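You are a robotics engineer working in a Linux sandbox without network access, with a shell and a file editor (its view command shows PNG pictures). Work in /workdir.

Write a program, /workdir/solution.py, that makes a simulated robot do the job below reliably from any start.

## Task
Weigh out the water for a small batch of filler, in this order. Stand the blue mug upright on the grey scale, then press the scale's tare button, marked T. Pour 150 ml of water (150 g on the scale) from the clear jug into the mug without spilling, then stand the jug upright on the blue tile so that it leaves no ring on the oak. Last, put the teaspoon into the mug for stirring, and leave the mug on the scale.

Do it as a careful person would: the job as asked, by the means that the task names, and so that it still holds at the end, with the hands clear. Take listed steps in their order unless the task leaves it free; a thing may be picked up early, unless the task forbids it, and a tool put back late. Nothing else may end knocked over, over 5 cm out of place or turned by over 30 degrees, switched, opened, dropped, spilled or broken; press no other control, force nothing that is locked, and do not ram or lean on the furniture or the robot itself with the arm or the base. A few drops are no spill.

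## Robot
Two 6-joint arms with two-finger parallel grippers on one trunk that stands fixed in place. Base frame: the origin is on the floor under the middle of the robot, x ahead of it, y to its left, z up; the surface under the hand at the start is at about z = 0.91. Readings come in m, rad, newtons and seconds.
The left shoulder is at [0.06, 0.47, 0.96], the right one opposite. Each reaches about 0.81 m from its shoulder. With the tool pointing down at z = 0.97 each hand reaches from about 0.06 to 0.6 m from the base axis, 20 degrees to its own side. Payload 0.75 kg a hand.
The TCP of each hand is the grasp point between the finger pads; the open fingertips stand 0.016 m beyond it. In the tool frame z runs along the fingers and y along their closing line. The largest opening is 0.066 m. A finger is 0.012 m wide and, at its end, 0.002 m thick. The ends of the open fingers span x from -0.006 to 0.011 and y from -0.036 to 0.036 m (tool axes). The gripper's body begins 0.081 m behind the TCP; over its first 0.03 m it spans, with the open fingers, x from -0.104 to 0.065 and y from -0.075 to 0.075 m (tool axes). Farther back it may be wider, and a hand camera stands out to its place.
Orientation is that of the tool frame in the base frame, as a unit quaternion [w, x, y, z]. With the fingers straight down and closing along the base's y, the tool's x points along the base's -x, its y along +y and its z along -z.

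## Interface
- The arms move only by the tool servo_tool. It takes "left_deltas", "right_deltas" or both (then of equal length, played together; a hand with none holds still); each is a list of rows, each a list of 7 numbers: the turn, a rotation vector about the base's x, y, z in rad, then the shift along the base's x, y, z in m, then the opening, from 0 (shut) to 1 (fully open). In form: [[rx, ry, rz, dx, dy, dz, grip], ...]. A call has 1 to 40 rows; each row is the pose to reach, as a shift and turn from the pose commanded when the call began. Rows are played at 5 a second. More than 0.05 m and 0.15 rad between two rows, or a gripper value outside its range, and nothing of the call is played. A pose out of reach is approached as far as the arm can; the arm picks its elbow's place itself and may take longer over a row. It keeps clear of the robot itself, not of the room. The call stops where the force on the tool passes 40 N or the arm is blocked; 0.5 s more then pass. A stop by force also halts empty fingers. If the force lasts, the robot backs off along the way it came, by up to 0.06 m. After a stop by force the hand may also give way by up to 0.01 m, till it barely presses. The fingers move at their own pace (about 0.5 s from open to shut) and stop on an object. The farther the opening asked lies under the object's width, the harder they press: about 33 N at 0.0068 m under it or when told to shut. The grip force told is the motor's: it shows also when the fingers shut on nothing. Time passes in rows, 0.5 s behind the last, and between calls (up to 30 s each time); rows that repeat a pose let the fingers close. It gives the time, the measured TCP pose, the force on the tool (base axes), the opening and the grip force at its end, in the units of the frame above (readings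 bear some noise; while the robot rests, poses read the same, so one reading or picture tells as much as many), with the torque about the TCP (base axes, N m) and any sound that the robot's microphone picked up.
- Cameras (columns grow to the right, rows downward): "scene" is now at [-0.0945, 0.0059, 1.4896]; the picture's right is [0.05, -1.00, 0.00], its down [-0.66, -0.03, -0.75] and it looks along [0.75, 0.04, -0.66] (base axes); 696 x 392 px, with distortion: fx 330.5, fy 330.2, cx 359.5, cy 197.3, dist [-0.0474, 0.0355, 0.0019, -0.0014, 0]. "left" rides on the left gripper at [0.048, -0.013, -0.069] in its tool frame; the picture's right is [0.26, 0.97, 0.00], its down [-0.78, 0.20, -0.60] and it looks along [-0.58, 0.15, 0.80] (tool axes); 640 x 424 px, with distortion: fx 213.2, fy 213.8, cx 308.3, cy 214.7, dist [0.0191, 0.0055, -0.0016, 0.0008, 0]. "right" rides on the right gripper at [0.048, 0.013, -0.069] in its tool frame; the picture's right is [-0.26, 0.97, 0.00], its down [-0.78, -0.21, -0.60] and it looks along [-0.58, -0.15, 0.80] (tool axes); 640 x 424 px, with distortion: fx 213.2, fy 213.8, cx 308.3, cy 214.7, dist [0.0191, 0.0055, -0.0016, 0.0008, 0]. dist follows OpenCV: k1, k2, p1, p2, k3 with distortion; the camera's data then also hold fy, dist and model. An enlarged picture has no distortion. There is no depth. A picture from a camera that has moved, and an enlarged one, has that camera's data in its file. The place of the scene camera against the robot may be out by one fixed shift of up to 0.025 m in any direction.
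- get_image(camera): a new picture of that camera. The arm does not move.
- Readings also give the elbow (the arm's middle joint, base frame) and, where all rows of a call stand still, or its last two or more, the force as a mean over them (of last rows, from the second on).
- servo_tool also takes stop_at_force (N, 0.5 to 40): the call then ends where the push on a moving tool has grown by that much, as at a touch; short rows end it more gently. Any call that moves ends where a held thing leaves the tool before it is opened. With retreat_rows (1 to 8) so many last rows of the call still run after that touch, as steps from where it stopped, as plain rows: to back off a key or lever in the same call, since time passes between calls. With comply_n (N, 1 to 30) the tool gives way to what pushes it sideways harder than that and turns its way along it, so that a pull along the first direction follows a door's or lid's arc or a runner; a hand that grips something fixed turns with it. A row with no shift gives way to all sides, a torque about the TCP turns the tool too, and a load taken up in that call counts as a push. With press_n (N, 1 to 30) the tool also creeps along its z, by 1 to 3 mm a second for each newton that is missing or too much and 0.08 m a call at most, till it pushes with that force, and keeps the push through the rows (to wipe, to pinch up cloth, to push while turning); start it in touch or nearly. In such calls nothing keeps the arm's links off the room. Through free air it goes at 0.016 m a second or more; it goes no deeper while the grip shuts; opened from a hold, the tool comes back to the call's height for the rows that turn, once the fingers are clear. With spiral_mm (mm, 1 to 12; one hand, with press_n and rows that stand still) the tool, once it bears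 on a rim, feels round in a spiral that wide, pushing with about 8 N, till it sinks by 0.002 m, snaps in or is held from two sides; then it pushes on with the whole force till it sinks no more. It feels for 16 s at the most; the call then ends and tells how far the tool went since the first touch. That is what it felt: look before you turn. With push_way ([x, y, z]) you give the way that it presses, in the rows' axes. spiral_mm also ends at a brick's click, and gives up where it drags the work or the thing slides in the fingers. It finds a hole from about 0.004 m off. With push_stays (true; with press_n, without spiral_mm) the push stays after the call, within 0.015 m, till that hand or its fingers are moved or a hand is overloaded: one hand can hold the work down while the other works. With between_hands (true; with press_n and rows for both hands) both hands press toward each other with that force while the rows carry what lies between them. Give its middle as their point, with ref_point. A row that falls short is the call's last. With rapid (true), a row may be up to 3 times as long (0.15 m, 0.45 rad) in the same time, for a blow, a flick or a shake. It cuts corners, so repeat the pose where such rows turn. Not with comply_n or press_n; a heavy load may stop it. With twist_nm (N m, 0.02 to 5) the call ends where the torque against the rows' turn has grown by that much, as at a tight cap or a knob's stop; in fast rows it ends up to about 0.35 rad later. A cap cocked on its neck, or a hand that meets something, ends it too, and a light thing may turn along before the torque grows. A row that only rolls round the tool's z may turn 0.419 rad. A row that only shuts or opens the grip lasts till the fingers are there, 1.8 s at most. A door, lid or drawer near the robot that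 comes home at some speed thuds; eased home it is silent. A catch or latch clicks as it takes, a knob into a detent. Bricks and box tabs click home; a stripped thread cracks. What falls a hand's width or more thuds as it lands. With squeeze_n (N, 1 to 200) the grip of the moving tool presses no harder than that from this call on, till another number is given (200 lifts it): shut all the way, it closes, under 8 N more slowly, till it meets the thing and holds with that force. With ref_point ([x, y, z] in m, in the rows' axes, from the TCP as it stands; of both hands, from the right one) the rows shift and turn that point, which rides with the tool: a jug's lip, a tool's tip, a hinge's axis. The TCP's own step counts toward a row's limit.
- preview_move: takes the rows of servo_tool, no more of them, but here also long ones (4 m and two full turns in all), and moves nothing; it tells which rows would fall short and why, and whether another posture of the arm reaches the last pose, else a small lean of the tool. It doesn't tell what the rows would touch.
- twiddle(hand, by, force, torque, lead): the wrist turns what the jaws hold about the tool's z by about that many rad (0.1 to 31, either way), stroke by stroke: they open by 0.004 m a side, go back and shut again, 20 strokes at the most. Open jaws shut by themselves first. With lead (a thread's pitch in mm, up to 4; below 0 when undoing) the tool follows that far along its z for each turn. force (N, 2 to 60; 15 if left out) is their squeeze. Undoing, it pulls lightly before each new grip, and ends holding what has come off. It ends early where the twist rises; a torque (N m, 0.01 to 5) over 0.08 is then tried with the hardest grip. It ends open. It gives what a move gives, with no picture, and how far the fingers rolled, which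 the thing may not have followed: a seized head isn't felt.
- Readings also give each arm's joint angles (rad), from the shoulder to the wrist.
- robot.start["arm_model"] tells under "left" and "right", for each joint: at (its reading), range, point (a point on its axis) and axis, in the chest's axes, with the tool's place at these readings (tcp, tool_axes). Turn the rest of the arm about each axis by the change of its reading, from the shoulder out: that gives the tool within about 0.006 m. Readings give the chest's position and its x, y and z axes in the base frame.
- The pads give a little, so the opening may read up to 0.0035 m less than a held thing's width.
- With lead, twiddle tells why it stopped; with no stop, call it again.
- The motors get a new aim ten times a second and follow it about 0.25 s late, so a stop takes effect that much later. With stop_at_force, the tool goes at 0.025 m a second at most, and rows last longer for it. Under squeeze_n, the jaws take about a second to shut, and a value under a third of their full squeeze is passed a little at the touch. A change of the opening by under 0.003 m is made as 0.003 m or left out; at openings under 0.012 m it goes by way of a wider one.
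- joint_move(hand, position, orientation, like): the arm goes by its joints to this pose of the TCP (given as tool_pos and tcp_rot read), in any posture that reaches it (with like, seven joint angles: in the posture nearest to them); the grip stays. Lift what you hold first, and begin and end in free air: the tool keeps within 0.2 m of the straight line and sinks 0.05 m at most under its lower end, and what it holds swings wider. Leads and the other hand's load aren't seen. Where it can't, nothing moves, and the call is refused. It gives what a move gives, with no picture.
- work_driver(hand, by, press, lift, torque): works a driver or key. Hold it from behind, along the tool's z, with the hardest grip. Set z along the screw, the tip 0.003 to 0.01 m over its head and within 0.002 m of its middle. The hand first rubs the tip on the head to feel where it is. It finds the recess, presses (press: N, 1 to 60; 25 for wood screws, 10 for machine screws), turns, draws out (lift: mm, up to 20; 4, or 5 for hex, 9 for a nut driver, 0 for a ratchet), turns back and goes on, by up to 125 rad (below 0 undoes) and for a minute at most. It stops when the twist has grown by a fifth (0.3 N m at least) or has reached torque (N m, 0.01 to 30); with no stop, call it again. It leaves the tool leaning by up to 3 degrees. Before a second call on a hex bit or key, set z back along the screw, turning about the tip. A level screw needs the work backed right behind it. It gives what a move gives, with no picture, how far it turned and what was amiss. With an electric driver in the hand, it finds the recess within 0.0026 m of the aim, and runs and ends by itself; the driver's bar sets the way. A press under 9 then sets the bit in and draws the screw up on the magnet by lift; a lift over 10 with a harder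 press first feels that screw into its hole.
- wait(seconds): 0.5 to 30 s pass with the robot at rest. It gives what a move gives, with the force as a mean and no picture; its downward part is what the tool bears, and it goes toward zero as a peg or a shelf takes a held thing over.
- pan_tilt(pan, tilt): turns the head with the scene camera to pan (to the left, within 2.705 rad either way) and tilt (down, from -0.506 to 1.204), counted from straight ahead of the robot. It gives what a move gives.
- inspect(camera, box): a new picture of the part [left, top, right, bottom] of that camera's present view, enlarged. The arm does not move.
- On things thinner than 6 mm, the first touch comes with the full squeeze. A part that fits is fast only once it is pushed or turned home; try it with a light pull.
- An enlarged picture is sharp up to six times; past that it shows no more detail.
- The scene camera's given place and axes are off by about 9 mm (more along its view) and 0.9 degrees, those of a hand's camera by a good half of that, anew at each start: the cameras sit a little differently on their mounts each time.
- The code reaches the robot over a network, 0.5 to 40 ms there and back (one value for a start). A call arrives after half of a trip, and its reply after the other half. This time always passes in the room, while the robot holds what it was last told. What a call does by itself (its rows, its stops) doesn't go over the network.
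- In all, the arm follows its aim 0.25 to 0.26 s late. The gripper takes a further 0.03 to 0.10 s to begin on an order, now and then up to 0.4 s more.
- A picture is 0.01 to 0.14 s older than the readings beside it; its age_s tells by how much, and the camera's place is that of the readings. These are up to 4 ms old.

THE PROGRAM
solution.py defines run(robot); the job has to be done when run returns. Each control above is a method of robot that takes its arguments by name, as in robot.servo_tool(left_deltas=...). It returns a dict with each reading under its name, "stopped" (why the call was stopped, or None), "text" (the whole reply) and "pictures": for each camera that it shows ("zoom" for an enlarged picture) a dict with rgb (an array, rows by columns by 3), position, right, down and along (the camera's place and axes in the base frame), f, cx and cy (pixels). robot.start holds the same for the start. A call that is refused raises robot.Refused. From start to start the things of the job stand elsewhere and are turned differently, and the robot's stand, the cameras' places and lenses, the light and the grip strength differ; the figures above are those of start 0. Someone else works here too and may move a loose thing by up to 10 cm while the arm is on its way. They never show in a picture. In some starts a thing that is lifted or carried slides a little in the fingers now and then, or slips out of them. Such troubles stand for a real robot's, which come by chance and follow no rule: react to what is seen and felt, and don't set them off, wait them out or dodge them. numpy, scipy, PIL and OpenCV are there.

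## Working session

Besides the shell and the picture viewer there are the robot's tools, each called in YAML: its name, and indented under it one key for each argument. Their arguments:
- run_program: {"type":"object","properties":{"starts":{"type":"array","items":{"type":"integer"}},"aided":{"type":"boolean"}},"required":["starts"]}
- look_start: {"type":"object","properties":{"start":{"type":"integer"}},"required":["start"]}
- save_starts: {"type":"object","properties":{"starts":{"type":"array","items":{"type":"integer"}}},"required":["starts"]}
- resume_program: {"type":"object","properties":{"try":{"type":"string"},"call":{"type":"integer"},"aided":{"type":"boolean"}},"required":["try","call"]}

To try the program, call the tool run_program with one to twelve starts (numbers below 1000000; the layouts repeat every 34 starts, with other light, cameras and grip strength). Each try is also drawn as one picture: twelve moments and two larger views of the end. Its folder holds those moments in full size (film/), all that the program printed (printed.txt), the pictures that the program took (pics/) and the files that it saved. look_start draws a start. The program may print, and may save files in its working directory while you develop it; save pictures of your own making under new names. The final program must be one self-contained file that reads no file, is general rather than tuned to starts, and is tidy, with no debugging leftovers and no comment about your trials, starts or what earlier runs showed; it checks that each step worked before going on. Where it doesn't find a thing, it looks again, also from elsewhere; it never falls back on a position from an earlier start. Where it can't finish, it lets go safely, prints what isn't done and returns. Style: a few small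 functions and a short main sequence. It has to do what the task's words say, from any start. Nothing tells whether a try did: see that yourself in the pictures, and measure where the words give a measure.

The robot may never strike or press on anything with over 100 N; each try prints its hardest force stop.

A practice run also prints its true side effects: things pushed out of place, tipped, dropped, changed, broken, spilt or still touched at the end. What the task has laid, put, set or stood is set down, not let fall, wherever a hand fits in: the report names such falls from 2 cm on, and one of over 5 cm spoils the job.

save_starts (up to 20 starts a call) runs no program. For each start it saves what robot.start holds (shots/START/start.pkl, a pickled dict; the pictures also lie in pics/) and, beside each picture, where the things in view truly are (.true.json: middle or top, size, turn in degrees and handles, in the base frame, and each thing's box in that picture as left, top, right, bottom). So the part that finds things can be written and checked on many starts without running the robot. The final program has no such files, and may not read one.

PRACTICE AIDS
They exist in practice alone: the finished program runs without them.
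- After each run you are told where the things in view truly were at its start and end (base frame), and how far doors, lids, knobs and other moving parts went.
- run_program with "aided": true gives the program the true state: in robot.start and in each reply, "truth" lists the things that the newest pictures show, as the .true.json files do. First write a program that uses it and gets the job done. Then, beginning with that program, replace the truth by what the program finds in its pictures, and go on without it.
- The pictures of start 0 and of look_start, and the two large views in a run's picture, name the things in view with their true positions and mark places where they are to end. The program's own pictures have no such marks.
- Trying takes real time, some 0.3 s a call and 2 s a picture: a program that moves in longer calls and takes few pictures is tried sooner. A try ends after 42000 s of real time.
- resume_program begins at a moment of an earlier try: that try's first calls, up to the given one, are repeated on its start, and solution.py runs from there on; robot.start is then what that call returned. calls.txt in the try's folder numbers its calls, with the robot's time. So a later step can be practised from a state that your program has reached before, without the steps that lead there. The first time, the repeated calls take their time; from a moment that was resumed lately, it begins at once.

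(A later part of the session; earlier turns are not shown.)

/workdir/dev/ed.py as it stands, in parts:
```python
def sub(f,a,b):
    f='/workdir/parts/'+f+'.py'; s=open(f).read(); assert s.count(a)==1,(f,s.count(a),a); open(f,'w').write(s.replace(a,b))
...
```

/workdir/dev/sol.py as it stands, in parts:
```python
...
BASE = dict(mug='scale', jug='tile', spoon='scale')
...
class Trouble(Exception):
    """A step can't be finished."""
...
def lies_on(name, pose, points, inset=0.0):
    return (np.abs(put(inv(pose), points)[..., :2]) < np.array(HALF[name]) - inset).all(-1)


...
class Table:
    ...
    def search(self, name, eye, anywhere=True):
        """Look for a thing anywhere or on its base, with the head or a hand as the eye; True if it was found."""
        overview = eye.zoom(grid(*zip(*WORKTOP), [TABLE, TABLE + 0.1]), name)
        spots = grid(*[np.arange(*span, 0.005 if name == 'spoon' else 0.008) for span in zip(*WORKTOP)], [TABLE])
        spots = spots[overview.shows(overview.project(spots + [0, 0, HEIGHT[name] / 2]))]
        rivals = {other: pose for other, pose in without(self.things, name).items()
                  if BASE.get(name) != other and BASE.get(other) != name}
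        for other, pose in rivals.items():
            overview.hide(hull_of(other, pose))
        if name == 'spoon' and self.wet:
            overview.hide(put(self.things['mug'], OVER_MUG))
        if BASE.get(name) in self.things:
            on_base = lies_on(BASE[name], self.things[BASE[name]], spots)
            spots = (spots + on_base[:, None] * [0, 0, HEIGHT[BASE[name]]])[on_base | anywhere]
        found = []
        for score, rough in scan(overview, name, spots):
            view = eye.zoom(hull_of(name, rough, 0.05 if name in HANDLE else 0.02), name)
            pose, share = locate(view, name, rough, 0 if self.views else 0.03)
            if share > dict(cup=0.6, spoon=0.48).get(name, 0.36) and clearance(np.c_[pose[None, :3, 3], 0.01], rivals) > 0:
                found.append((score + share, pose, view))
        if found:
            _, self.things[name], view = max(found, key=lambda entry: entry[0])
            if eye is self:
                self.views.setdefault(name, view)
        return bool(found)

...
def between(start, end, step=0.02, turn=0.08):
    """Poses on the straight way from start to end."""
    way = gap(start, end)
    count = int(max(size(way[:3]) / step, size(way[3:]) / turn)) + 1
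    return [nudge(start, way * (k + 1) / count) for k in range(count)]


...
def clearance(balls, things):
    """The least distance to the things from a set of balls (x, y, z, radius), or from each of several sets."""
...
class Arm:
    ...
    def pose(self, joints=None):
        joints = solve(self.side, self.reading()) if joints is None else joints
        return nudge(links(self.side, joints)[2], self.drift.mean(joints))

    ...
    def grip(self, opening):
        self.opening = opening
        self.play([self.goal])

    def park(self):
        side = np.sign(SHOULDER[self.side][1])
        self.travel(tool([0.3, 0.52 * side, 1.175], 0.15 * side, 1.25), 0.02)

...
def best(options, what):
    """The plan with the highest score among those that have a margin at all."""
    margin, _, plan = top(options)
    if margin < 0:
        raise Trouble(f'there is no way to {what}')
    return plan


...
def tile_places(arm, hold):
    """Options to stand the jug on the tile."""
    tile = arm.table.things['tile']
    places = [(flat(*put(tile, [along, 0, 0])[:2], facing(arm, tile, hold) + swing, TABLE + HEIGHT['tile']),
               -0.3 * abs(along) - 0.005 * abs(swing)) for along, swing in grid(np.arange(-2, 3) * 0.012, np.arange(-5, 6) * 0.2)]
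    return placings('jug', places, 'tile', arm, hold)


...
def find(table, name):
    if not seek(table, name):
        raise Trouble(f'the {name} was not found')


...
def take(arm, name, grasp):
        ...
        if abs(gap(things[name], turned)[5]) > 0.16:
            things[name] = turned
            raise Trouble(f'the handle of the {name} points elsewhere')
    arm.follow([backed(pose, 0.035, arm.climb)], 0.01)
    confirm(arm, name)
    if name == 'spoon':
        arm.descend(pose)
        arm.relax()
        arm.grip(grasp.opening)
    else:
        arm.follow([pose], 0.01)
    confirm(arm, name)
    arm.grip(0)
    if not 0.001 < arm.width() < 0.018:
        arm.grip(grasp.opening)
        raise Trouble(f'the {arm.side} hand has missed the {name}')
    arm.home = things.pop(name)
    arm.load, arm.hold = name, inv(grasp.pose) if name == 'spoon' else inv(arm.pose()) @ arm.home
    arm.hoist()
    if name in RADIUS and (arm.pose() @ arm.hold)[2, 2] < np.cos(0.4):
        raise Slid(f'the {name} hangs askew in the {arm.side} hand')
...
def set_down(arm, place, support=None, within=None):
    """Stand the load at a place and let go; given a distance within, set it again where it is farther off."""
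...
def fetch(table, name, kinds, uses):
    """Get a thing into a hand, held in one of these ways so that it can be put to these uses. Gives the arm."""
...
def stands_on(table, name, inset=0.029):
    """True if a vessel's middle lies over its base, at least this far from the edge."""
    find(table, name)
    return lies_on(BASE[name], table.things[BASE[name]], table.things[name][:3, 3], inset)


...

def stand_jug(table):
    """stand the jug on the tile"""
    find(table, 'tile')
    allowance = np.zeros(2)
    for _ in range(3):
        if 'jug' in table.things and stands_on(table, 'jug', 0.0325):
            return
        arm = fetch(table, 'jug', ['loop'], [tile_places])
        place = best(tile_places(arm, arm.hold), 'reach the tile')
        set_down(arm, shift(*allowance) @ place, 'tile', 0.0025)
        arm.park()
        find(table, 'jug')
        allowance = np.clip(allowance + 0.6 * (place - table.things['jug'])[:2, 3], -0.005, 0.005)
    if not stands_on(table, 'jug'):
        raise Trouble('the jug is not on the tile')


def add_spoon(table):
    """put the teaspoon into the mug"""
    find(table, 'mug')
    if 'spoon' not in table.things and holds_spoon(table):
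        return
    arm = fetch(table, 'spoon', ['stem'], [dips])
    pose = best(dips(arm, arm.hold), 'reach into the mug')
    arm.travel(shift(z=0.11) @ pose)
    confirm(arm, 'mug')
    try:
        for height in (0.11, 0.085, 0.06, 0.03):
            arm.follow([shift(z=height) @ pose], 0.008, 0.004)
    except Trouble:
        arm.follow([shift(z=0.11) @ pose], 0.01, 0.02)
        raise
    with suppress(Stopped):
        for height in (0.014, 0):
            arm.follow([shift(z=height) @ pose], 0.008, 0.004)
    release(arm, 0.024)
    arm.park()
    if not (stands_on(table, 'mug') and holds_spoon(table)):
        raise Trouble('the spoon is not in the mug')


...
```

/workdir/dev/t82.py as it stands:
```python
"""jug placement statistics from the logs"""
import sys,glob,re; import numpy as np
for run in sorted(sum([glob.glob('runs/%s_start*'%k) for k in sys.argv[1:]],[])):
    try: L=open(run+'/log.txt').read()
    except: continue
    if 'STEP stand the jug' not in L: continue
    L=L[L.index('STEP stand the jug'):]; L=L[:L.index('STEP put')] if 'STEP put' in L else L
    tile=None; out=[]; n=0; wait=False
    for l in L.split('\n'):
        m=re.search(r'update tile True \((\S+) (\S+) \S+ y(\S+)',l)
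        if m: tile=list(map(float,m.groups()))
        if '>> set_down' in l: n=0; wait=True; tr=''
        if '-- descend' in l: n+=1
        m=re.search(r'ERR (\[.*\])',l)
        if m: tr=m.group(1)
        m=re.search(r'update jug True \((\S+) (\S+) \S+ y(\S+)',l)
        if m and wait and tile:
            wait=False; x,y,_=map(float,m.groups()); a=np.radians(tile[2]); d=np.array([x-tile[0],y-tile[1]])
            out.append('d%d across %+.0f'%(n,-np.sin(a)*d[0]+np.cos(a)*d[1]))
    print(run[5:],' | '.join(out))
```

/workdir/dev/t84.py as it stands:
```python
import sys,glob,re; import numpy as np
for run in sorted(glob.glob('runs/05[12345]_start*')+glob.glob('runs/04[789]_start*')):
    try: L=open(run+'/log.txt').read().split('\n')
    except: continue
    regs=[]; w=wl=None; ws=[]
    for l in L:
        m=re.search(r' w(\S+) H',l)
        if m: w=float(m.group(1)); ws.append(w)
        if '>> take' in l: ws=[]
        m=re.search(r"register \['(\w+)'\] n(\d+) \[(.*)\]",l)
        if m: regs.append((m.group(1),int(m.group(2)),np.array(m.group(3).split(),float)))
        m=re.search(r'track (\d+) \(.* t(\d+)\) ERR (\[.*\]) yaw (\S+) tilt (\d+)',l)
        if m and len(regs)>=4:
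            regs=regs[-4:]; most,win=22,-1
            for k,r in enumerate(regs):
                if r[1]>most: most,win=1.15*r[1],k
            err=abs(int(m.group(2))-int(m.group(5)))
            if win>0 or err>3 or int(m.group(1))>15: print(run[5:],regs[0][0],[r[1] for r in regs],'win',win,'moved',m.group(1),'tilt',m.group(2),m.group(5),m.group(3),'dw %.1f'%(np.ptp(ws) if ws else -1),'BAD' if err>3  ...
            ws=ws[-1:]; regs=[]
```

```bash
cd /workdir && python dev/t84.py | cut -c1-170; python dev/t82.py 055 054; cat dev/dbg.py | head -150
```

```text
047_start14 jug [77, 87, 89, 0] win 2 moved 2 tilt 1 0 [-1.  -0.2 -1.1] dw 0.0 
048_start46 jug [49, 57, 56, 48] win 1 moved 7 tilt 2 2 [-0.8  0.7  3.4] dw 0.0 
053_start10 mug [60, 84, 83, 0] win 1 moved 6 tilt 1 1 [-3.8 -3.5  3.4] dw 0.0 
053_start106 mug [69, 70, 81, 63] win 2 moved 4 tilt 2 2 [-6.4 -0.8  1.7] dw 0.0 
053_start106 jug [26, 22, 20, 25] win 0 moved 19 tilt 4 5 [-2.5 -1.7  0.1] dw 0.0 
053_start106 jug [48, 64, 39, 34] win 1 moved 11 tilt 2 1 [-12.3  -6.    9.1] dw 0.3 
053_start13 jug [45, 53, 53, 47] win 1 moved 10 tilt 3 3 [-3.3  2.2  1.2] dw 0.1 
053_start17 jug [68, 65, 78, 0] win 0 moved 10 tilt 11 6 [-0.8 -2.2 -7.2] dw 0.0 BAD
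053_start17 jug [89, 87, 90, 49] win 0 moved 12 tilt 37 33 [-2.1 -2.8 -3. ] dw 0.0 BAD
053_start19 jug [46, 46, 61, 0] win 2 moved 4 tilt 1 3 [ 2.  -0.4 -1.1] dw 0.0 
053_start37 mug [92, 95, 97, 97] win 0 moved 67 tilt 28 30 [ 1.9 -1.9 -0.8] dw 1.5 
053_start37 mug [84, 86, 77, 63] win 0 moved 19 tilt 0 2 [ 6.1 -4.7 -5.4] dw 0.0 
053_start37 mug [74, 84, 86, 46] win 2 moved 3 tilt 0 2 [-2.  -1.8  1.6] dw 0.0 
053_start43 mug [68, 69, 80, 60] win 2 moved 6 tilt 2 1 [-2.2 -2.9  1. ] dw 0.0 
053_start43 jug [84, 88, 89, 51] win 0 moved 23 tilt 11 11 [-1.3 -0.9 -0.6] dw 0.0 
053_start69 mug [55, 58, 63, 60] win 0 moved 29 tilt 17 16 [-0.1 -5.6  2.5] dw 4.4 
053_start69 mug [89, 92, 91, 89] win 0 moved 48 tilt 21 21 [-4.9 -0.5  5.4] dw 2.0 
053_start69 mug [100, 100, 109, 105] win 0 moved 31 tilt 10 12 [ 1.1 -3.7  0.8] dw 0.0 
053_start69 jug [64, 68, 68, 50] win 0 moved 16 tilt 7 5 [-5.6  1.6  3.2] dw 0.0 
053_start69 jug [54, 50, 47, 40] win 0 moved 17 tilt 29 31 [-0.9  0.5  0. ] dw 0.4 
053_start69 jug [57, 63, 59, 45] win 0 moved 17 tilt 5 4 [ 2.2  3.  -0.5] dw 0.0 
054_start108 mug [71, 71, 84, 0] win 2 moved 7 tilt 3 1 [-0.5 -1.1  3. ] dw 0.0 
054_start108 jug [59, 59, 53, 45] win 0 moved 20 tilt 8 16 [-2.9 -3.5 -0.6] dw 0.0 BAD
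054_start108 jug [58, 65, 64, 0] win 0 moved 8 tilt 12 16 [-0.3 -3.4 -1.3] dw 0.0 BAD
054_start108 jug [70, 71, 61, 0] win 0 moved 24 tilt 11 12 [-0.8  1.3 -0.3] dw 0.0 
054_start108 jug [63, 58, 59, 0] win 0 moved 4 tilt 31 27 [ 1.9 -2.4 -3.2] dw 0.0 BAD
054_start110 jug [59, 55, 48, 61] win 0 moved 27 tilt 12 14 [-1.5  0.3  3.5] dw 6.9 
054_start110 jug [56, 61, 54, 48] win 0 moved 10 tilt 6 2 [-3.1 -1.4  1.1] dw 0.0 BAD
054_start111 mug [84, 85, 86, 59] win 0 moved 16 tilt 6 4 [-5.6 -2.9  0.5] dw 0.6 
054_start111 jug [92, 93, 92, 52] win 0 moved 25 tilt 12 11 [-0.5 -0.2 -1.3] dw 0.0 
054_start111 jug [92, 91, 91, 75] win 0 moved 19 tilt 11 10 [-2.8 -2.3  3.1] dw 0.3 
054_start113 jug [58, 67, 67, 0] win 1 moved 9 tilt 6 6 [-4.1  1.8  0.7] dw 0.0 
054_start114 jug [87, 82, 86, 48] win 0 moved 24 tilt 11 12 [-2.6 -0.2 -0.4] dw 0.0 
054_start114 jug [59, 63, 62, 45] win 0 moved 19 tilt 30 30 [-6.6 -1.8  1.4] dw 2.5 
054_start114 jug [53, 47, 62, 48] win 2 moved 8 tilt 3 1 [-2.1  0.1  4.2] dw 0.0 
054_start115 jug [51, 56, 61, 49] win 2 moved 8 tilt 1 1 [-3.1  0.5  1. ] dw 0.1 
054_start117 mug [65, 76, 73, 41] win 1 moved 3 tilt 1 0 [-3.1  0.4  0.6] dw 0.3 
054_start117 jug [68, 72, 63, 40] win 0 moved 20 tilt 9 5 [-1.7 -1.6 -1.1] dw 0.0 BAD
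054_start117 jug [41, 33, 33, 0] win 0 moved 20 tilt 7 9 [-3.7  0.4  5.5] dw 0.6 
054_start117 jug [42, 43, 39, 30] win 0 moved 13 tilt 7 2 [-2.9  6.1  0.2] dw 0.0 BAD
054_start17 jug [55, 75, 53, 0] win 1 moved 10 tilt 4 3 [-7.9  2.7  5.2] dw 0.0 
054_start17 jug [108, 81, 78, 0] win 0 moved 16 tilt 3 2 [-4.4 -1.1  3.2] dw 0.0 
054_start19 jug [79, 72, 74, 44] win 0 moved 17 tilt 5 3 [-2.1  2.1 -0.3] dw 0.0 
054_start19 jug [44, 49, 57, 42] win 2 moved 13 tilt 4 2 [-4.9  1.2  1.5] dw 0.0 
054_start19 jug [45, 44, 45, 41] win 0 moved 4 tilt 1 5 [-6.1  1.2  2.4] dw 0.0 BAD
055_start118 jug [67, 69, 67, 49] win 0 moved 23 tilt 8 8 [1.2 2.2 1.2] dw 0.7 
055_start119 jug [68, 79, 68, 78] win 1 moved 17 tilt 8 4 [-4.6 -0.7  2.2] dw 0.0 BAD
055_start119 jug [65, 82, 59, 0] win 1 moved 13 tilt 5 5 [-3.6  0.4  4.3] dw 0.1 
055_start119 jug [41, 40, 57, 51] win 2 moved 24 tilt 12 2 [ 0.8  3.8 -1.6] dw 0.2 BAD
055_start121 jug [80, 99, 99, 0] win 1 moved 9 tilt 4 3 [-8.2  2.  -1.3] dw 0.0 
055_start121 jug [54, 74, 61, 74] win 1 moved 19 tilt 13 14 [-5.5  2.8  1.6] dw 0.4 
055_start121 jug [44, 48, 58, 47] win 2 moved 10 tilt 3 5 [1.4 2.2 0.2] dw 0.7 
055_start138 mug [112, 109, 111, 114] win 0 moved 29 tilt 10 11 [-1.7 -1.9 -0.2] dw 0.0 
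055_start139 jug [77, 91, 98, 45] win 1 moved 12 tilt 4 2 [1.  0.7 0.1] dw 0.0 
055_start139 jug [60, 48, 49, 42] win 0 moved 10 tilt 5 1 [-2.1  0.7 -0. ] dw 0.0 BAD
055_start140 mug [77, 102, 87, 60] win 1 moved 10 tilt 5 3 [-5.2 -0.9  0.7] dw 0.4 
055_start142 jug [67, 63, 60, 51] win 0 moved 24 tilt 11 12 [-0.3  2.  -1.8] dw 0.0 
055_start142 jug [75, 66, 52, 0] win 0 moved 11 tilt 16 12 [-0.2  2.2 -5. ] dw 0.0 BAD
055_start142 jug [59, 57, 57, 0] win 0 moved 5 tilt 0 4 [-0.3 -1.1  1.6] dw 0.0 BAD
055_start142 jug [83, 85, 68, 0] win 0 moved 5 tilt 31 27 [ 0.1 -2.4 -3.1] dw 0.0 BAD
055_start143 jug [78, 91, 97, 0] win 1 moved 4 tilt 2 3 [-0.3  1.4 -0.7] dw 0.0 
055_start143 jug [58, 63, 68, 36] win 2 moved 15 tilt 6 6 [ 1.4 -3.2 -1.1] dw 0.2 
055_start143 jug [61, 78, 84, 0] win 1 moved 4 tilt 0 1 [-0.5  2.3  0.3] dw 0.0 
055_start144 jug [80, 89, 59, 0] win 0 moved 22 tilt 3 2 [ 0.8  1.1 -1. ] dw 0.0 
054_start108 d2 across +2
054_start109 d2 across -1
054_start110 d2 across +2
054_start111 d2 across -1
054_start112 d2 across -2
054_start113 d2 across +1
054_start114 d2 across -1
054_start115 d2 across -2
054_start116 d2 across -1
054_start117 d2 across +6 | d2 across -6 | d3 across -5
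054_start17 d3 across -11 | d3 across +4
054_start19 d1 across -5 | d2 across +4
055_start118 d1 across -4
055_start119 d3 across -11 | d3 across +3
055_start120 d2 across -0
055_start121 d3 across +2
055_start136 d1 across -1
055_start138 d2 across -1
055_start139 d3 across +0
055_start140 d1 across -14 | d3 across +6 | d3 across -10 | d2 across -2
055_start141 d2 across -0
055_start142 d2 across +3
055_start143 d2 across -2
055_start144 d3 across +1
import sys; sys.path.insert(0,'/workdir/dev')
import sol, numpy as np, cv2, pickle, time
T0=time.time()
from sol import *
np.set_printoptions(precision=1,suppress=True,linewidth=200)
N={'mug':'mug','scale':'batch scale','jug':'gauging jug','tile':'navy wall tile','spoon':'teaspoon'}
def tpose(t):
    c=np.array(t['centre']); yaw=np.radians(t['yaw']); off={'mug':0.019,'gauging jug':0.023}.get(t['name'],0)
    return flat(c[0]-off*np.cos(yaw),c[1]-off*np.sin(yaw),yaw,t['foot_top_z'][0])
def truths(robot): return {t['name']:t for t in robot.get_image(camera='scene').get('truth',[])}
def align(things,tr):
    ns=[n for n in('mug','scale','jug','tile') if N[n] in tr]
    A=np.array([things[n][:2,3] for n in ns]); B=np.array([tpose(tr[N[n]])[:2,3] for n in ns])
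    a,b=A-A.mean(0),B-B.mean(0); th=np.arctan2((a[:,0]*b[:,1]-a[:,1]*b[:,0]).sum(),(a*b).sum())
    return shift(*B.mean(0))@rot('z',th)@shift(*-A.mean(0))
MID=dict(mug=[.019,0,.0475],jug=[.023,0,.06],spoon=[0,0,.007],scale=[0,0,.009],tile=[0,0,.004])
def compare(robot,A,name,P,tag=''):
    t=truths(robot).get(N[name])
    if t: P=A@P; print('   #',tag,name,'belief-truth',1000*(put(P,MID[name])-t['centre']),'yaw %.0f/%.0f tilt %.1f/%.0f'%(np.degrees(heading(P[:,0])),t['yaw'],np.degrees(np.arccos(min(1,P[2,2]))),t['tilt']))

class Spy:
    """logs all calls into log.txt"""
    def __init__(s,robot,n=0):
        s.r,s.start,s.Refused,s.n,s.f=robot,robot.start,robot.Refused,n,open('log.txt','w',buffering=1)
    def note(s,*a): print('  ',*a,file=s.f)
    table=None
    def __getattr__(s,m):
        def call(**k):
            r=getattr(s.r,m)(**k); s.n+=1; line='%d %s'%(s.n,m)
            if 'time' in r: s.t=r['time']; line+=' t%.1f'%r['time']
            if 'camera' in k: line+=' '+k['camera']
            for side in('left','right'):
                if side+'_deltas' in k:
                    line+=' %s n%d p%s F%s w%.1f'%(side[0],len(k[side+'_deltas']),1000*np.array(r[side+'_tool_pos']),np.array(r[side+'_force']),1000*r[side+'_grip_width'])
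            if m=='servo_tool' and 'truth' in r and getattr(s,'table',None):
                for a in s.table.arms:
                    t={t['name']:t for t in r['truth']}.get(N.get(a.load))
                    if t and a.side+'_deltas' in k:
                        P=shift(*r[a.side+'_tool_pos']); P[:3,:3]=Rotation.from_quat(np.roll(r[a.side+'_tcp_rot'],-1)).as_matrix()
                        line+=' H%s t%d f%d'%(np.round(1000*put(inv(P),t['centre'])).astype(int),t['tilt'],1000*t['foot_top_z'][0])
            if m=='servo_tool' and getattr(s,'table',None):
                for a in s.table.arms:
                    if a.side+'_deltas' in k:
                        P=shift(*r[a.side+'_tool_pos']); P[:3,:3]=Rotation.from_quat(np.roll(r[a.side+'_tcp_rot'],-1)).as_matrix()
                        cmd=[solve(a.side,nudge(a.sent,np.roll(np.array(row[:6]),3))) for row in k[a.side+'_deltas']]
                        with open('joints.pkl','ab') as f: pickle.dump(dict(n=s.n,side=a.side,cmd=np.array(cmd),q=solve(a.side,P),raw=r.get(a.side+'_joint angles'),F=r[a.side+'_force'],M=r[a.side+'_moment'],load=a.load,stop=r.get('stopped'),goal=a.goal,sag=a.sag.copy(),slack=a.slack.copy()),f)
            if r.get('stopped'): line+=' STOP '+str(r['stopped'])+' '+str([(k,v) for k,v in r.items() if 'sound' in k or 'grip_force' in k])
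            for l in r.get('text','').split('\n'):
                if 'sound' in l or 'heard' in l: line+=' | '+l
            print(line,file=s.f); return r
        return call
def checkpoint(tag,table,extra=None):
    r=table.robot; objs=[table]+table.arms
    for o in objs: o.robot=None
    views,table.views=table.views,{k:None for k in table.views}; table.tried=None
    pickle.dump((table,extra,r.n),open('ck_%s.pkl'%tag,'wb')); table.views=views
    for o in objs: o.robot=r
    r.note('CHECKPOINT',tag,r.n)
def restore(path,robot):
    table,extra,n=pickle.load(open(path,'rb')); robot=Spy(robot,n)
    for o in [table]+table.arms: o.robot=robot
    return robot,table,extra
def overlay(view,items,fn,scale=1):
    im=cv2.resize(view.rgb,None,fx=scale,fy=scale)[...,::-1].copy()
    for (name,pose),c in zip(items,[(0,255,0),(0,0,255),(255,0,255),(0,255,255)]*3):
        e=edges_of(name,pose,view.camera); e=e[e[:,2]<5]
        for p in view.project(e[:,:3]): cv2.circle(im,(int((p[0]+.5)*scale),int((p[1]+.5)*scale)),1,c,-1)
    m=cv2.resize(view.mask,im.shape[1::-1],interpolation=0)>0; im[m]=im[m]*0.6+np.array([0,40,0])
    cv2.imwrite(fn,im)

def instrument(robot,aided=False):
    """wrap sol's functions with notes; returns the Spy"""
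    spy=robot if isinstance(robot,Spy) else Spy(robot); S={}
    def wrap(obj,name,show=None,before=False):
        f=getattr(obj,name)
        def g(*a,**k):
            if before: spy.note('>>',name,*[x for x in a if isinstance(x,str)])
            r=f(*a,**k)
            if show: spy.note('--',name,show(r,*a))
            return r
        g.__doc__=f.__doc__; setattr(obj,name,g)
    def xy(P): return '(%.0f %.0f %.0f y%.0f t%.0f)'%(*(1000*P[:3,3]),np.degrees(heading(P[:,0])),np.degrees(np.arccos(min(1,P[2,2]))))
    wrap(sol,'match',lambda r,v,n,p:'%s %s'%(n,r and round(r,2)))
    wrap(sol,'read_display',lambda r,*a:'%.2f %d'%r)
    wrap(sol,'register',lambda r,v,t,p,c:'%s n%d %s'%(list(t) if len(t)==1 else '',r[2],1000*gap(shift(*p),r[0]@shift(*p))))
    wrap(sol,'locate',lambda r,v,n,*a:'%s %s %.2f'%(n,xy(r[0]),r[1]))
    wrap(Table,'search',lambda r,t,n,e,*_:'%s %s'%(n,r and xy(t.things[n])))
    wrap(Table,'update',lambda r,t,n:'%s %s %s'%(n,r,xy(t.things[n])))
    def tr(r,a):
        P=a.pose()@a.hold; o='%.0f '%(1000*r)+xy(P)
        if aided and 'A' in S:
            t=truths(spy).get(N[a.load]); P=S['A']@P
            if t: o+=' ERR %s yaw %.0f tilt %.0f'%(1000*(put(P,MID[a.load])-t['centre']),t['yaw'],t['tilt'])
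        return o
    wrap(Arm,'track',tr); wrap(Arm,'descend',lambda r,a,p,*_:1000*gap(p,a.pose()))
    for n in('take','set_down','release','put_back','recover','bring_round','stream','weigh','watch'): wrap(sol,n,None,True)
    sp=sol.spin
    def spin(views,name,pose,*a):
        r=sp(views,name,pose,*a)
        if len(views)>1: pickle.dump((views,name,pose),open('spin_%d.pkl'%spy.n,'wb')); spy.note('-- spin',name,xy(pose),xy(r))
        return r
    sol.spin=spin
    at=sol.attempt
    def attempt(step,table):
        spy.note('== STEP',step.__doc__,'wall %.0f cpu %.0f'%(time.time()-T0,time.process_time()))
        if aided and 'A' not in S and len(table.things)>3: S['A']=align(table.things,truths(spy))
        spy.table=table; checkpoint(step.__name__,table); return at(step,table)
    sol.attempt=attempt
    return spy
def resume(robot,run,tag,aided=False):
    spy,table,_=restore('/workdir/runs/%s/ck_%s.pkl'%(run,tag),robot); instrument(spy,aided)
    steps=[survey,stand_mug,tare,pour,stand_jug,add_spoon]; steps=steps[[s.__name__ for s in steps].index(tag):]
    return table,steps
def picture(path):
    import json
    d=json.load(open(path.replace('.png','.json'))); d=d.get('camera',d) if isinstance(d.get('camera'),dict) else d
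    d['rgb']=cv2.imread(path)[...,::-1].copy()
    for k in('position','right','down','along','dist'):
        if k in d: d[k]=np.array(d[k])
    return d

def adopt(table,robot):
    for a in table.arms:
        table.reply=robot.start; a.sent=a.reading(); a.relax(); a.opening=a.width(); a.load=None
```

```bash
cd /workdir && cp -r parts dev/parts_ctx12 && python - <<'EOF'
import sys; sys.path.insert(0,'dev')
from ed import *
sub('p3','''            if share > dict(cup=0.6, spoon=0.48).get(name, 0.36) and clearance(np.c_[pose[None, :3, 3], 0.01], rivals) > 0:
                found.append((score + share, pose, view))
''','''            clear = share > dict(cup=0.6, spoon=0.48).get(name, 0.36)
            free = clearance(np.c_[pose[None, :3, 3], 0.01], rivals) > 0
            if clear and free and (anywhere or lies_on(BASE[name], self.things[BASE[name]], pose[:3, 3])):
                found.append((score + share, pose, view))
''')
sub('p7','''        arm.grip(grasp.opening)
        raise Trouble(f'the {arm.side} hand has missed the {name}')
''','''        arm.grip(grasp.opening)
        if name == 'spoon':
            del things[name]
        raise Trouble(f'the {arm.side} hand has missed the {name}')
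''')
between('p7','def stand_jug(table):','def add_spoon(table):','''def stand_jug(table):
    """stand the jug on the tile"""
    find(table, 'tile')
    for inset in (0.0325, 0.0325, 0.0305):
        if 'jug' in table.things and stands_on(table, 'jug', inset):
            return
        arm = fetch(table, 'jug', ['loop'], [tile_places])
        set_down(arm, best(tile_places(arm, arm.hold), 'reach the tile'), 'tile', 0.0025)
        arm.park()
    if not stands_on(table, 'jug', 0.0265):
        raise Trouble('the jug is not on the tile')


''')
EOF
sh dev/build.sh; python dev/lint.py; grep -n "def stand_jug" -A16 dev/sol.py; awk 'length>120{print FILENAME": "FNR": "length}' parts/p*.py; cat parts/p2.py
```

```text
unused ['_', '__init__']
undefined []
zoom unused locals {'name'}
1732 lines; longest 132 over 120: 17
1617:def stand_jug(table):
1618-    """stand the jug on the tile"""
1619-    find(table, 'tile')
1620-    for inset in (0.0325, 0.0325, 0.0305):
1621-        if 'jug' in table.things and stands_on(table, 'jug', inset):
1622-            return
1623-        arm = fetch(table, 'jug', ['loop'], [tile_places])
1624-        set_down(arm, best(tile_places(arm, arm.hold), 'reach the tile'), 'tile', 0.0025)
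1625-        arm.park()
1626-    if not stands_on(table, 'jug', 0.0265):
1627-        raise Trouble('the jug is not on the tile')
1628-
1629-
1630-def add_spoon(table):
1631-    """put the teaspoon into the mug"""
1632-    find(table, 'mug')
1633-    if 'spoon' not in table.things and holds_spoon(table):
parts/p2.py: 156: 123
parts/p3.py: 73: 122
parts/p4.py: 54: 125
parts/p4.py: 77: 125
parts/p4.py: 88: 124
parts/p4.py: 120: 122
parts/p5.py: 104: 122
parts/p5.py: 197: 121
parts/p5.py: 235: 123
parts/p5.py: 237: 123
parts/p6.py: 17: 123
parts/p6.py: 33: 132
parts/p6.py: 41: 131
parts/p6.py: 43: 121
parts/p6.py: 112: 122
parts/p6.py: 136: 130
parts/p7.py: 11: 124
# --------------------------------------------------------------------------------------- shapes
# An edge is a row of point and tangent. Which edges show depends on the eye's place.

HANDLE = dict(
    mug=through([[0.042, 0, 0.076], [0.054, 0, 0.08], [0.066, 0, 0.074], [0.0725, 0, 0.058],
                 [0.069, 0, 0.04], [0.059, 0, 0.026], [0.043, 0, 0.016]], 0.006),
    jug=through([[0.043, 0, 0.104], [0.069, 0, 0.103], [0.079, 0, 0.092], [0.0775, 0, 0.04],
                 [0.068, 0, 0.028], [0.04, 0, 0.025]], 0.006))
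WALL = dict(mug=(0.039, 0.039), jug=(0.0343, 0.0388), cup=(0.0345, 0.04))
SPOON_BOWL = arc(1, 0, 25) * [0.0225, 0.0145, 0] + [0.048, 0, 0.009]
SPOON_SIDE = through([[-0.068, 0.004, 0.001], [-0.05, 0.0045, 0.001], [-0.03, 0.004, 0.003],
                      [0.0, 0.0026, 0.009], [0.02, 0.002, 0.012]], 0.006)
SPOON_END = arc(0.004, 0.001, 7, 1.9, 4.4) - [0.066, 0, 0]
SCALE_TOP = outline(0.17, 0.22, 0.02, 0.0175, 0.009)
SCALE_FACE = [outline(0.06, 0.024, 0.0005, 0, 0.004) + DISPLAY, arc(0.009, -0.0015, 13) + BUTTON]
TILE_TOP = outline(0.15, 0.075, 0.0005, 0.008, 0.008)


def curves(*lines):
    return np.vstack([np.c_[line, np.gradient(line, axis=0)] for line in lines])


def carried(pose, edges):
    return np.c_[put(pose, edges[:, :3]), edges[:, 3:] @ pose[:3, :3].T]


def plate_edges(top, low, eye):
    edges = curves(top)
    facing = (eye[0] - edges[:, 0]) * edges[:, 4] > (eye[1] - edges[:, 1]) * edges[:, 3]
    edges[facing, 2] = low
    return edges


def wall_edges(name, eye):
    (foot, top), height, front = WALL[name], HEIGHT[name], heading(eye)
    half = np.arccos(np.clip((foot + (top - foot) * eye[2] / height) / size(eye[:2]), 0.01, 0.9))
    low, high = arc(foot, 0, 2, front - half, front + half), arc(top, height, 2, front - half, front + half)
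    sides = np.linspace(low, high, 16)[1:-1]
    return curves(sides[:, 0], sides[:, 1],
                  arc(RADIUS[name] - 0.0007, height - 0.0007, 20, front + 1.6, front + 4.68),
                  arc(RADIUS[name] - 0.0018, height, 14 if name == 'mug' else 6, front - 1.3, front + 1.3),
                  arc(foot - 0.0008 * (name == 'mug'), 0.0015, 14, front - half + 0.2, front + half - 0.2))


def handle_edges(name, eye):
    middle = HANDLE[name]
    across = np.cross(np.gradient(middle, axis=0), eye - middle)
    across *= np.array([0.005, 0.007, 0.005]) / size(across)[:, None]
    edges = curves(middle + across, middle - across)
    if name == 'mug':
        edges[hidden_by('mug', np.eye(4), edges[:, :3], eye), 2] = 10
    return edges


def hidden_by(name, pose, points, eye, more=0.0):
    """Which points a vessel hides from the eye."""
    points, eye = put(inv(pose), points), put(inv(pose), eye)
    rays = (eye - points) / size((eye - points)[:, :2])[:, None]
    nearest = -(points * rays)[:, :2].sum(1)
    chord = nearest ** 2 - size(points[:, :2]) ** 2 + (RADIUS[name] + more) ** 2
    entry = nearest - np.sqrt(np.abs(chord))
    return (chord > 0) & (nearest > 0) & (points[:, 2] + entry * rays[:, 2] < HEIGHT[name] + more)


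def edges_of(name, pose, camera, handle=True):
    """The edges of a thing at this pose, in the base frame."""
    eye = put(inv(pose), camera[:3, 3])
    if name == 'scale':
        edges = np.vstack([plate_edges(SCALE_TOP, 0.011, eye), curves(*SCALE_FACE)])
    elif name == 'tile':
        edges = plate_edges(TILE_TOP, 0.005, eye)
    elif name == 'spoon':
        edges = curves(SPOON_BOWL, SPOON_SIDE, SPOON_SIDE * [1, -1, 1], SPOON_END)
    elif handle and name in HANDLE:
        edges = np.vstack([wall_edges(name, eye), handle_edges(name, eye)])
    else:
        edges = wall_edges(name, eye)
    return carried(pose, edges)


def patch_of(name):
    """Points on a thing and points just beside it; a vessel is taken to face the camera with its x."""
    if name in RADIUS:
        foot, top = WALL[name]
        wall = [arc(foot + (top - foot) * k, HEIGHT[name] * k, 5, -1.1, 1.1) for k in (0.1, 0.35, 0.6, 0.85)]
        beside = [grid([0], [-top - 0.01, top + 0.01], HEIGHT[name] * np.array([0.3, 0.55, 0.8])),
                  arc(foot + 0.012, 0, 6, -1.3, 1.3), arc(top + 0.012, HEIGHT[name], 6, 1.9, 4.4)]
        return np.vstack(wall), np.vstack(beside)
    if name == 'spoon':
        bowl, stem = SPOON_BOWL[:-1:2] - [0.048, 0, 0], SPOON_SIDE[::2] * [1, 0, 1] - [0.048, 0, 0]
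        return (np.vstack([bowl * [0.75, 0.7, 1], stem]),
                np.vstack([bowl[[0, 1, 2, 3, 4, 8, 9, 10, 11]] * [1.4, 1.7, 1], stem + [0, 0.014, 0],
                           stem - [0, 0.014, 0]]))
    length, width = (0.17, 0.22) if name == 'scale' else (0.15, 0.075)
    inner, outer = (outline(length + more, width + more, 0.02, HEIGHT[name] / 2, 0.025) for more in (-0.025, 0.025))
    return np.vstack([inner, inner[::3] * [0.5, 0.4, 1]]), outer


# ------------------------------------------------------------------------------------- pictures

class View:
    """A picture with its camera. The mask marks what is hidden in it."""

    def __init__(self, picture, finest=1e4):
        scale = min(1.0, finest / picture['f'])
        self.rgb = cv2.resize(picture['rgb'], None, fx=scale, fy=scale, interpolation=cv2.INTER_AREA)
        self.focal = np.array([picture['f'], picture.get('fy', picture['f'])]) * scale
        self.centre = (np.array([picture['cx'], picture['cy']]) + 0.5) * scale - 0.5
        self.lens = picture.get('dist', np.zeros(5))
        self.camera = shift(*picture['position'])
        axes = np.c_[picture['right'], picture['down'], picture['along']]
        self.camera[:3, :3] = Rotation.from_matrix(axes).as_matrix()
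        log = cv2.GaussianBlur(np.log(self.rgb.astype(np.float32) + 8), (0, 0), 0.8)
        self.colour = log @ np.float32([[0.33, -1.6, -1.2], [0.34, 0, 2.4], [0.33, 1.6, -1.2]])
        self.extent = np.array(self.rgb.shape[1::-1])
        self.mask, self.oak = np.zeros(self.rgb.shape[:2], np.uint8), 0.0

    def project(self, points, camera=None):
        camera = self.camera if camera is None else camera
        local = (np.asarray(points) - camera[:3, 3]) @ camera[:3, :3]
        x, y = (local[..., k] / np.maximum(local[..., 2], 1e-3) for k in (0, 1))
        k1, k2, p1, p2, _ = self.lens
        r = np.minimum(x * x + y * y, 6)
        bulge = 1 + k1 * r + k2 * r * r
        pixels = np.stack([x * bulge + 2 * p1 * x * y + p2 * (r + 2 * x * x),
                           y * bulge + 2 * p2 * x * y + p1 * (r + 2 * y * y)], -1)
        return np.clip(pixels * self.focal + self.centre, -5000, 5000)

    def box_round(self, points):
        pixels = self.project(points)
        half = self.extent / 2 * np.clip((np.ptp(pixels, axis=0) / self.extent).max(), 1 / 6, 1)
        middle = np.clip((pixels.min(0) + pixels.max(0)) / 2, half, self.extent - half)
        return [int(k) for k in (*(middle - half), *(middle + half))]

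    def sample(self, image, pixels):
        pixels = np.float32(pixels).reshape(len(pixels), -1, 2)
        return cv2.remap(image, pixels, None, cv2.INTER_LINEAR, borderMode=cv2.BORDER_REPLICATE)

    def find_oak(self):
        """Note how blue the bare table looks."""
        pixels = self.project(grid(np.arange(0.3, 0.7, 0.01), np.arange(-0.4, 0.4, 0.01), [TABLE]))
        seen = self.sample(self.colour, pixels)[self.shows(pixels), 0, 1]
        self.oak = np.median(seen) if len(seen) else 0.0

    def shows(self, pixels):
        inside = ((pixels > 3) & (pixels < self.extent - 4)).all(-1)
        return inside & (self.sample(self.mask, pixels).reshape(inside.shape) == 0)

    def hide(self, points):
        cv2.fillConvexPoly(self.mask, cv2.convexHull(np.int32(self.project(points))), 1)

    def hide_balls(self, balls):
        depths = put(inv(self.camera), balls[:, :3])[:, 2]
        for pixel, radius, depth in zip(self.project(balls[:, :3]), balls[:, 3], depths):
            if depth > 0.1:
                cv2.circle(self.mask, (int(pixel[0]), int(pixel[1])), int(self.focal[0] * (radius + 0.003) / depth), 1, -1)

    def trace(self, edges, camera=None):
        """Where the edges lie in the picture, and their normals there."""
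        pixels = self.project(edges[..., :3], camera)
        along = self.project(edges[..., :3] + 0.01 * edges[..., 3:], camera) - pixels
        return pixels, along[..., ::-1] * [1, -1] / (size(along)[..., None] + 1e-12)

    def agreement(self, pixels, normals, blur=1.0, unseen=0.0):
        """For each of several guesses, how well the picture's edges run with the guessed ones."""
        smooth = cv2.GaussianBlur(self.colour, (0, 0), blur) * blur
        dx, dy = (self.sample(cv2.Sobel(smooth, -1, *way) / 8, pixels) for way in ((1, 0), (0, 1)))
        nx, ny = normals[..., :1], normals[..., 1:]
        across, along = size(dx * nx + dy * ny), size(dx * ny - dy * nx)
        return np.where(self.shows(pixels), (across - along) / (across + along + 0.05), unseen).mean(1)

    def snap(self, pixels, normals, reach):
        """The strongest edge near each pixel, and how far it is to be trusted."""
        steps = np.arange(-reach - 1, reach + 1.01, 0.5)
        line = pixels[:, None] + steps[:, None] * normals[:, None]
        along = normals[:, None, ::-1] * [1, -1]
        profile = sum(self.sample(self.colour, line + k * along) for k in (-1.5, 0, 1.5)) / 3
        slope, steps = size(profile[:, 4:] - profile[:, :-4]), steps[2:-2]
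        best = np.clip((slope * np.exp(-0.8 * (steps / reach) ** 2)).argmax(1), 1, len(steps) - 2)
        before, peak, after = (slope[np.arange(len(best)), best + k] for k in (-1, 0, 1))
        offset = steps[best] + np.clip((after - before) / np.maximum(2 * peak - before - after, 1e-6), -2, 2) / 4
        return pixels + offset[:, None] * normals, self.shows(pixels) * np.minimum(peak / 0.12, 1)


def fit_edges(views, model, spread, reaches, start=None):
    """Fit x, known to lie near 0 within spread, so that model(x, i) = (camera, edges) matches view i.

    Gives x, the share of the visible edge points that match, their number, and the covariance of x.
    """
    spread = np.asarray(spread, float)
    x = np.zeros(len(spread)) if start is None else np.array(start, float)

    def traced(x):
        return [view.trace(*model(x, i)[::-1]) for i, view in enumerate(views)]

    for reach in reaches:
        traces = traced(x)
        normals = np.vstack([normal for _, normal in traces])
        snaps = [view.snap(*trace, reach) for view, trace in zip(views, traces)]
        found, trust = (np.concatenate(part) for part in zip(*snaps))

        def misfit(x):
            return ((np.vstack([pixels for pixels, _ in traced(x)]) - found) * normals).sum(1) * trust

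        blur = np.concatenate([view.focal[0] * 0.0005 / size(edges[:, :3] - camera[:3, 3])
                               for i, view in enumerate(views) for camera, edges in [model(x, i)]])
        miss, noise = misfit(x), np.hypot(max(0.35, reach / 5), blur)
        slopes = np.stack([(misfit(x + 1e-4 * step) - miss) / 1e-4 for step in np.diag(spread)], 1)
        slopes[np.abs(slopes).max(1) > 3000] = 0
        for _ in range(4):
            weight = 1 / (noise ** 2 + miss ** 2)
            normal = slopes.T @ (weight[:, None] * slopes) + np.eye(len(x))
            x = x - spread * np.linalg.solve(normal, slopes.T @ (weight * miss) + x / spread)
            miss = misfit(x)
    matches = np.sum((np.abs(miss) < np.hypot(0.7, blur) * trust) & (trust > 0.5))
    return x, matches / max(np.sum(trust > 0), 20), matches, np.linalg.inv(normal) * np.outer(spread, spread)
```

```bash
cd /workdir && cat parts/p4.py; cat dev/ed.py
```

```text
# ------------------------------------------------------------------------------------- the arms
# The joints are: turn and lean of the shoulder, bend of the elbow, and twist, bend and roll of the wrist.

SHOULDER = dict(left=np.array([0.06, 0.47, 0.96]), right=np.array([0.06, -0.47, 0.96]))
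UPPER_ARM, FOREARM, HAND = 0.3058, 0.3, 0.1997
LOWEST, HIGHEST = np.array([[-1.9, -1.3, 0.0, -2.6, 0.2, -3.0], [1.9, 1.38, 2.6, 2.6, 2.17, 3.0]])
REACH = 0.6
# By how much the joints stick and droop (rad): a fixed part, and a part for each metre that the tool is out.
FRICTION = np.array([[0.002, 0.004, 0.0095, 0.0045, 0.0045, 0.002], [0, 0.028, 0, 0, 0, 0]])
DROOP = np.array([[0, -0.011, -0.01, 0, 0, 0], [0, 0.044, 0.042, 0, 0, 0]])
STIFFNESS = np.array([80, 80, 80, 40, 40, 40])
WIDEST = 0.066
TIP = shift(0.0025, 0, 0.016)
GRIPPER = np.array([[0, y, -0.098, 0.024] for y in (-0.055, -0.02, 0.02, 0.055)]
                   + [[0.048, y, -0.075, 0.019] for y in (-0.013, 0.013)]
                   + [[-0.045, 0, -0.11, 0.03], [-0.08, 0, -0.112, 0.036], [0, 0, -0.14, 0.04], [0, 0, -0.2, 0.045]])
FINGER = np.array([[0.0025, 0.002, 0.011, 0.006], [0.0025, 0.005, -0.005, 0.01], [0.0025, 0.009, -0.028, 0.016],
                   [0.0025, 0.012, -0.058, 0.022]])
# Upright solids: middle along the thing's x, half length, half width, rounding, top.
SOLIDS = dict(mug=[(0, 0, 0, 0.039, 0.095), (0.055, 0.015, 0, 0.008, 0.085)],
              jug=[(0, 0, 0, 0.042, 0.12), (0.06, 0.018, 0, 0.007, 0.11)], cup=[(0, 0, 0, 0.046, 0.115)],
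              scale=[(0, 0.065, 0.09, 0.02, 0.019)], tile=[(0, 0.075, 0.0375, 0, 0.008)],
              spoon=[(0, 0.06, 0, 0.013, 0.013)], trunk=[(0, 0, 0.05, 0.15, 0.8)])


def links(side, joints):
    """The poses of elbow, wrist and tool."""
    turn, lean, bend, twist, tip, roll = joints
    elbow = shift(*SHOULDER[side]) @ rot('z', turn) @ rot('y', lean) @ shift(z=UPPER_ARM)
    wrist = elbow @ rot('y', bend) @ shift(z=FOREARM)
    return elbow, wrist, wrist @ rot('z', twist) @ rot('y', tip) @ rot('z', roll) @ shift(z=HAND)


def wrist_of(side, pose):
    return put(pose, [0, 0, -HAND]) - SHOULDER[side]


def solve(side, pose, reach=UPPER_ARM + FOREARM):
    """The joints for a pose of the tool, or for the nearest that keeps the wrist within reach."""
    wrist = wrist_of(side, pose)
    stretch = min(size(wrist), reach) ** 2 - UPPER_ARM ** 2 - FOREARM ** 2
    bend = np.arccos(np.clip(stretch / (2 * UPPER_ARM * FOREARM), -1, 1))
    lean = heading([wrist[2], size(wrist[:2])]) - heading([UPPER_ARM + FOREARM * np.cos(bend), FOREARM * np.sin(bend)])
    rest = (rot('z', heading(wrist)) @ rot('y', lean + bend)).T @ pose
    return np.array([heading(wrist), lean, bend, heading(rest[:, 2]), np.arccos(np.clip(rest[2, 2], -1, 1)),
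                     heading([-rest[2, 0], rest[2, 1]])])


def levers(side, joints):
    """The Jacobian of the tool's pose."""
    elbow, wrist, pose = links(side, joints)
    axes = np.array([[0, 0, 1], elbow[:3, 1], elbow[:3, 1], wrist[:3, 2], (wrist @ rot('z', joints[3]))[:3, 1], pose[:3, 2]])
    arms = pose[:3, 3] - np.array([SHOULDER[side]] * 2 + [elbow[:3, 3]] + [wrist[:3, 3]] * 3)
    return np.vstack([np.cross(axes, arms).T, axes.T])


def tool(point, azimuth, pitch, roll=0.0):
    """The tool with its fingertips at a point, pitched down; unrolled, its camera is underneath."""
    return shift(*point) @ rot('z', azimuth) @ rot('y', np.pi / 2 + pitch) @ rot('z', roll) @ inv(TIP)


def between(start, end, step=0.02, turn=0.08):
    """Poses on the straight way from start to end."""
    way = gap(start, end)
    count = int(max(size(way[:3]) / step, size(way[3:]) / turn)) + 1
    return [nudge(start, way * (k + 1) / count) for k in range(count)]


def finger_edges(opening):
    lines = []
    for side in (-1, 1):
        def spot(across, back, out=0.0):
            return [0.0025 + across, side * (opening / 2 + out + 0.041 * back), 0.016 - back]

        lines += [np.linspace(spot(-0.0057, 0.003), spot(-0.017, 0.05), 14), np.linspace(spot(-0.003, 0), spot(0.003, 0), 6),
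                  np.linspace(spot(0.006, 0.004, 0.0022), spot(0.0146, 0.04, 0.0127), 12)]
        lines += [np.linspace(spot(k * 0.001, 0.024), spot(k * 0.0072, 0.048), 7) for k in (-1, 1)]
    return curves(*lines)


def offsets(points, things):
    """For each solid of the things, how far the points lie beside it and how far above it."""
    for name, pose in things.items():
        x, y, z = np.moveaxis((points - pose[:3, 3]) @ pose[:3, :3], -1, 0)
        for middle, length, width, rounding, top in SOLIDS[name]:
            yield np.hypot(np.maximum(np.abs(x - middle) - length, 0), np.maximum(np.abs(y) - width, 0)) - rounding, z - top


def clearance(balls, things):
    """The least distance to the things from a set of balls (x, y, z, radius), or from each of several sets."""
    least = np.inf
    for aside, above in offsets(balls[..., :3], things):
        distances = np.hypot(np.maximum(aside, 0), np.maximum(above, 0)) + np.minimum(np.maximum(aside, above), 0)
        least = np.minimum(least, (distances - balls[..., 3]).min(-1))
    return least


def hanging(points, things, margin=0.0):
    """How high the points hang over the table, or over a thing that lies under them or within the margin."""
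    drops = [np.where(aside < margin, above, np.inf) for aside, above in offsets(points, things)]
    return np.min(drops + [points[..., 2] - TABLE], axis=0)


class Drift:
    """How far a hand's true pose in the map lies from its reading: a Gaussian process over the joints."""
    SPREAD = np.r_[0.015, 0.025, 0.025, 0.035, 0.035, 0.045, 0.022, 0.016, 0.008, 0.002, 0.002, 0.002]

    def __init__(self, side):
        self.side, self.seen, self.weights, self.gram = side, [], None, None

    def causes(self, joints):
        """What joint offsets, a shift of the map and a shift of the tool would do to the pose."""
        shifts = np.vstack([np.c_[np.eye(3), links(self.side, joints)[2][:3, :3]], np.zeros((3, 6))])
        return np.c_[levers(self.side, joints), shifts] * self.SPREAD

    def kernel(self, joints, others):
        causes, local = self.causes(joints), np.diag([0.004] * 3 + [0.009] * 3) ** 2
        return np.hstack([causes @ theirs.T + local * np.exp(-size(joints - other) ** 2) for other, theirs, *_ in others])

    def add(self, joints, error, covariance):
        self.seen.append((joints, self.causes(joints), error, covariance))
        self.gram = np.vstack([self.kernel(entry[0], self.seen) for entry in self.seen])
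        self.gram += block_diag(*[entry[3] for entry in self.seen])
        self.weights = np.linalg.solve(self.gram, np.concatenate([entry[2] for entry in self.seen]))

    def mean(self, joints):
        return self.kernel(joints, self.seen) @ self.weights if self.seen else np.zeros(6)

    def covariance(self, joints):
        prior = self.kernel(joints, [(joints, self.causes(joints))]) + np.diag([0.0015] * 3 + [0.005] * 3) ** 2
        if not self.seen:
            return prior
        shared = self.kernel(joints, self.seen)
        return prior - shared @ np.linalg.solve(self.gram, shared.T)


def find_mount(view, opening):
    """Where a hand's camera truly sits on the tool, from the fingers in its picture."""
    edges, steps = finger_edges(opening), grid(*[np.arange(-9, 10) * 0.001] * 3, *[[0]] * 3)
    rough = steps[view.agreement(*view.trace(edges - steps[:, None])).argmax()]
    step, share, *_ = fit_edges([view], lambda x, _: (nudge(view.camera, x), edges), [0.004] * 3 + [0.002] * 3,
                                [5, 3, 2, 2], rough)
    return nudge(view.camera, step) if share > 0.5 else view.camera


def map_edges(things, camera):
    """The edges of the mapped things that a camera can see."""
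    parts = []
    for name, pose in things.items():
        edges = edges_of(name, pose, camera)
        for other in RADIUS.keys() & things.keys() - {name}:
            edges[hidden_by(other, things[other], edges[:, :3], camera[:3, 3], 0.003), 2] = 10
        parts.append(edges)
    return np.vstack(parts)


def register(views, things, pivot, covariance):
    """Move the things as one, turning about the pivot, until they match the pictures.

    Gives that motion, its covariance, and the number of edge points that match.
    """
    random, root, elite = np.random.default_rng(0), np.linalg.cholesky(covariance), np.zeros((1, 6))
    for count, width, blur in ((4000, 1.1, 4), (2000, 0.3, 3), (1500, 0.15, 2), (1000, 0.07, 1.2)):
        tries = np.vstack([elite, random.choice(elite, count) + width * random.normal(size=(count, 6))])
        steps, scores = tries @ root.T, -0.002 * size(tries) ** 2
        for view in views:
            edges = map_edges(things, view.camera)
            edges = edges[(edges[:, 2] < 5) & (put(inv(view.camera), edges[:, :3])[:, 2] > 0.03)][::2]
            if len(edges):
                local = np.c_[edges[:, :3] - pivot, edges[:, 3:]].reshape(-1, 3)
                edges = (local @ Rotation.from_rotvec(-steps[:, 3:]).as_matrix()).reshape(len(tries), -1, 6)
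                edges[..., :3] += pivot + steps[:, None, :3]
                scores += view.agreement(*view.trace(edges), blur)
        elite = tries[np.argsort(-scores)[:count // 100]]

    def motion(x):
        return nudge(shift(*pivot), root @ x) @ shift(*-pivot)

    def model(x, i):
        camera = inv(motion(x)) @ views[i].camera
        return camera, map_edges(things, camera)

    x, share, matches, left = fit_edges(views, model, [2.0] * 6, [4, 3, 3, 2, 2], elite[0])
    return motion(x), root @ left @ root.T, matches * (share > 0.3)
def sub(f,a,b):
    f='/workdir/parts/'+f+'.py'; s=open(f).read(); assert s.count(a)==1,(f,s.count(a),a); open(f,'w').write(s.replace(a,b))
def between(f,a,b,new):
    f='/workdir/parts/'+f+'.py'; s=open(f).read(); i=s.index(a); j=s.index(b,i+1) if b else len(s); open(f,'w').write(s[:i]+new+s[j:])
```

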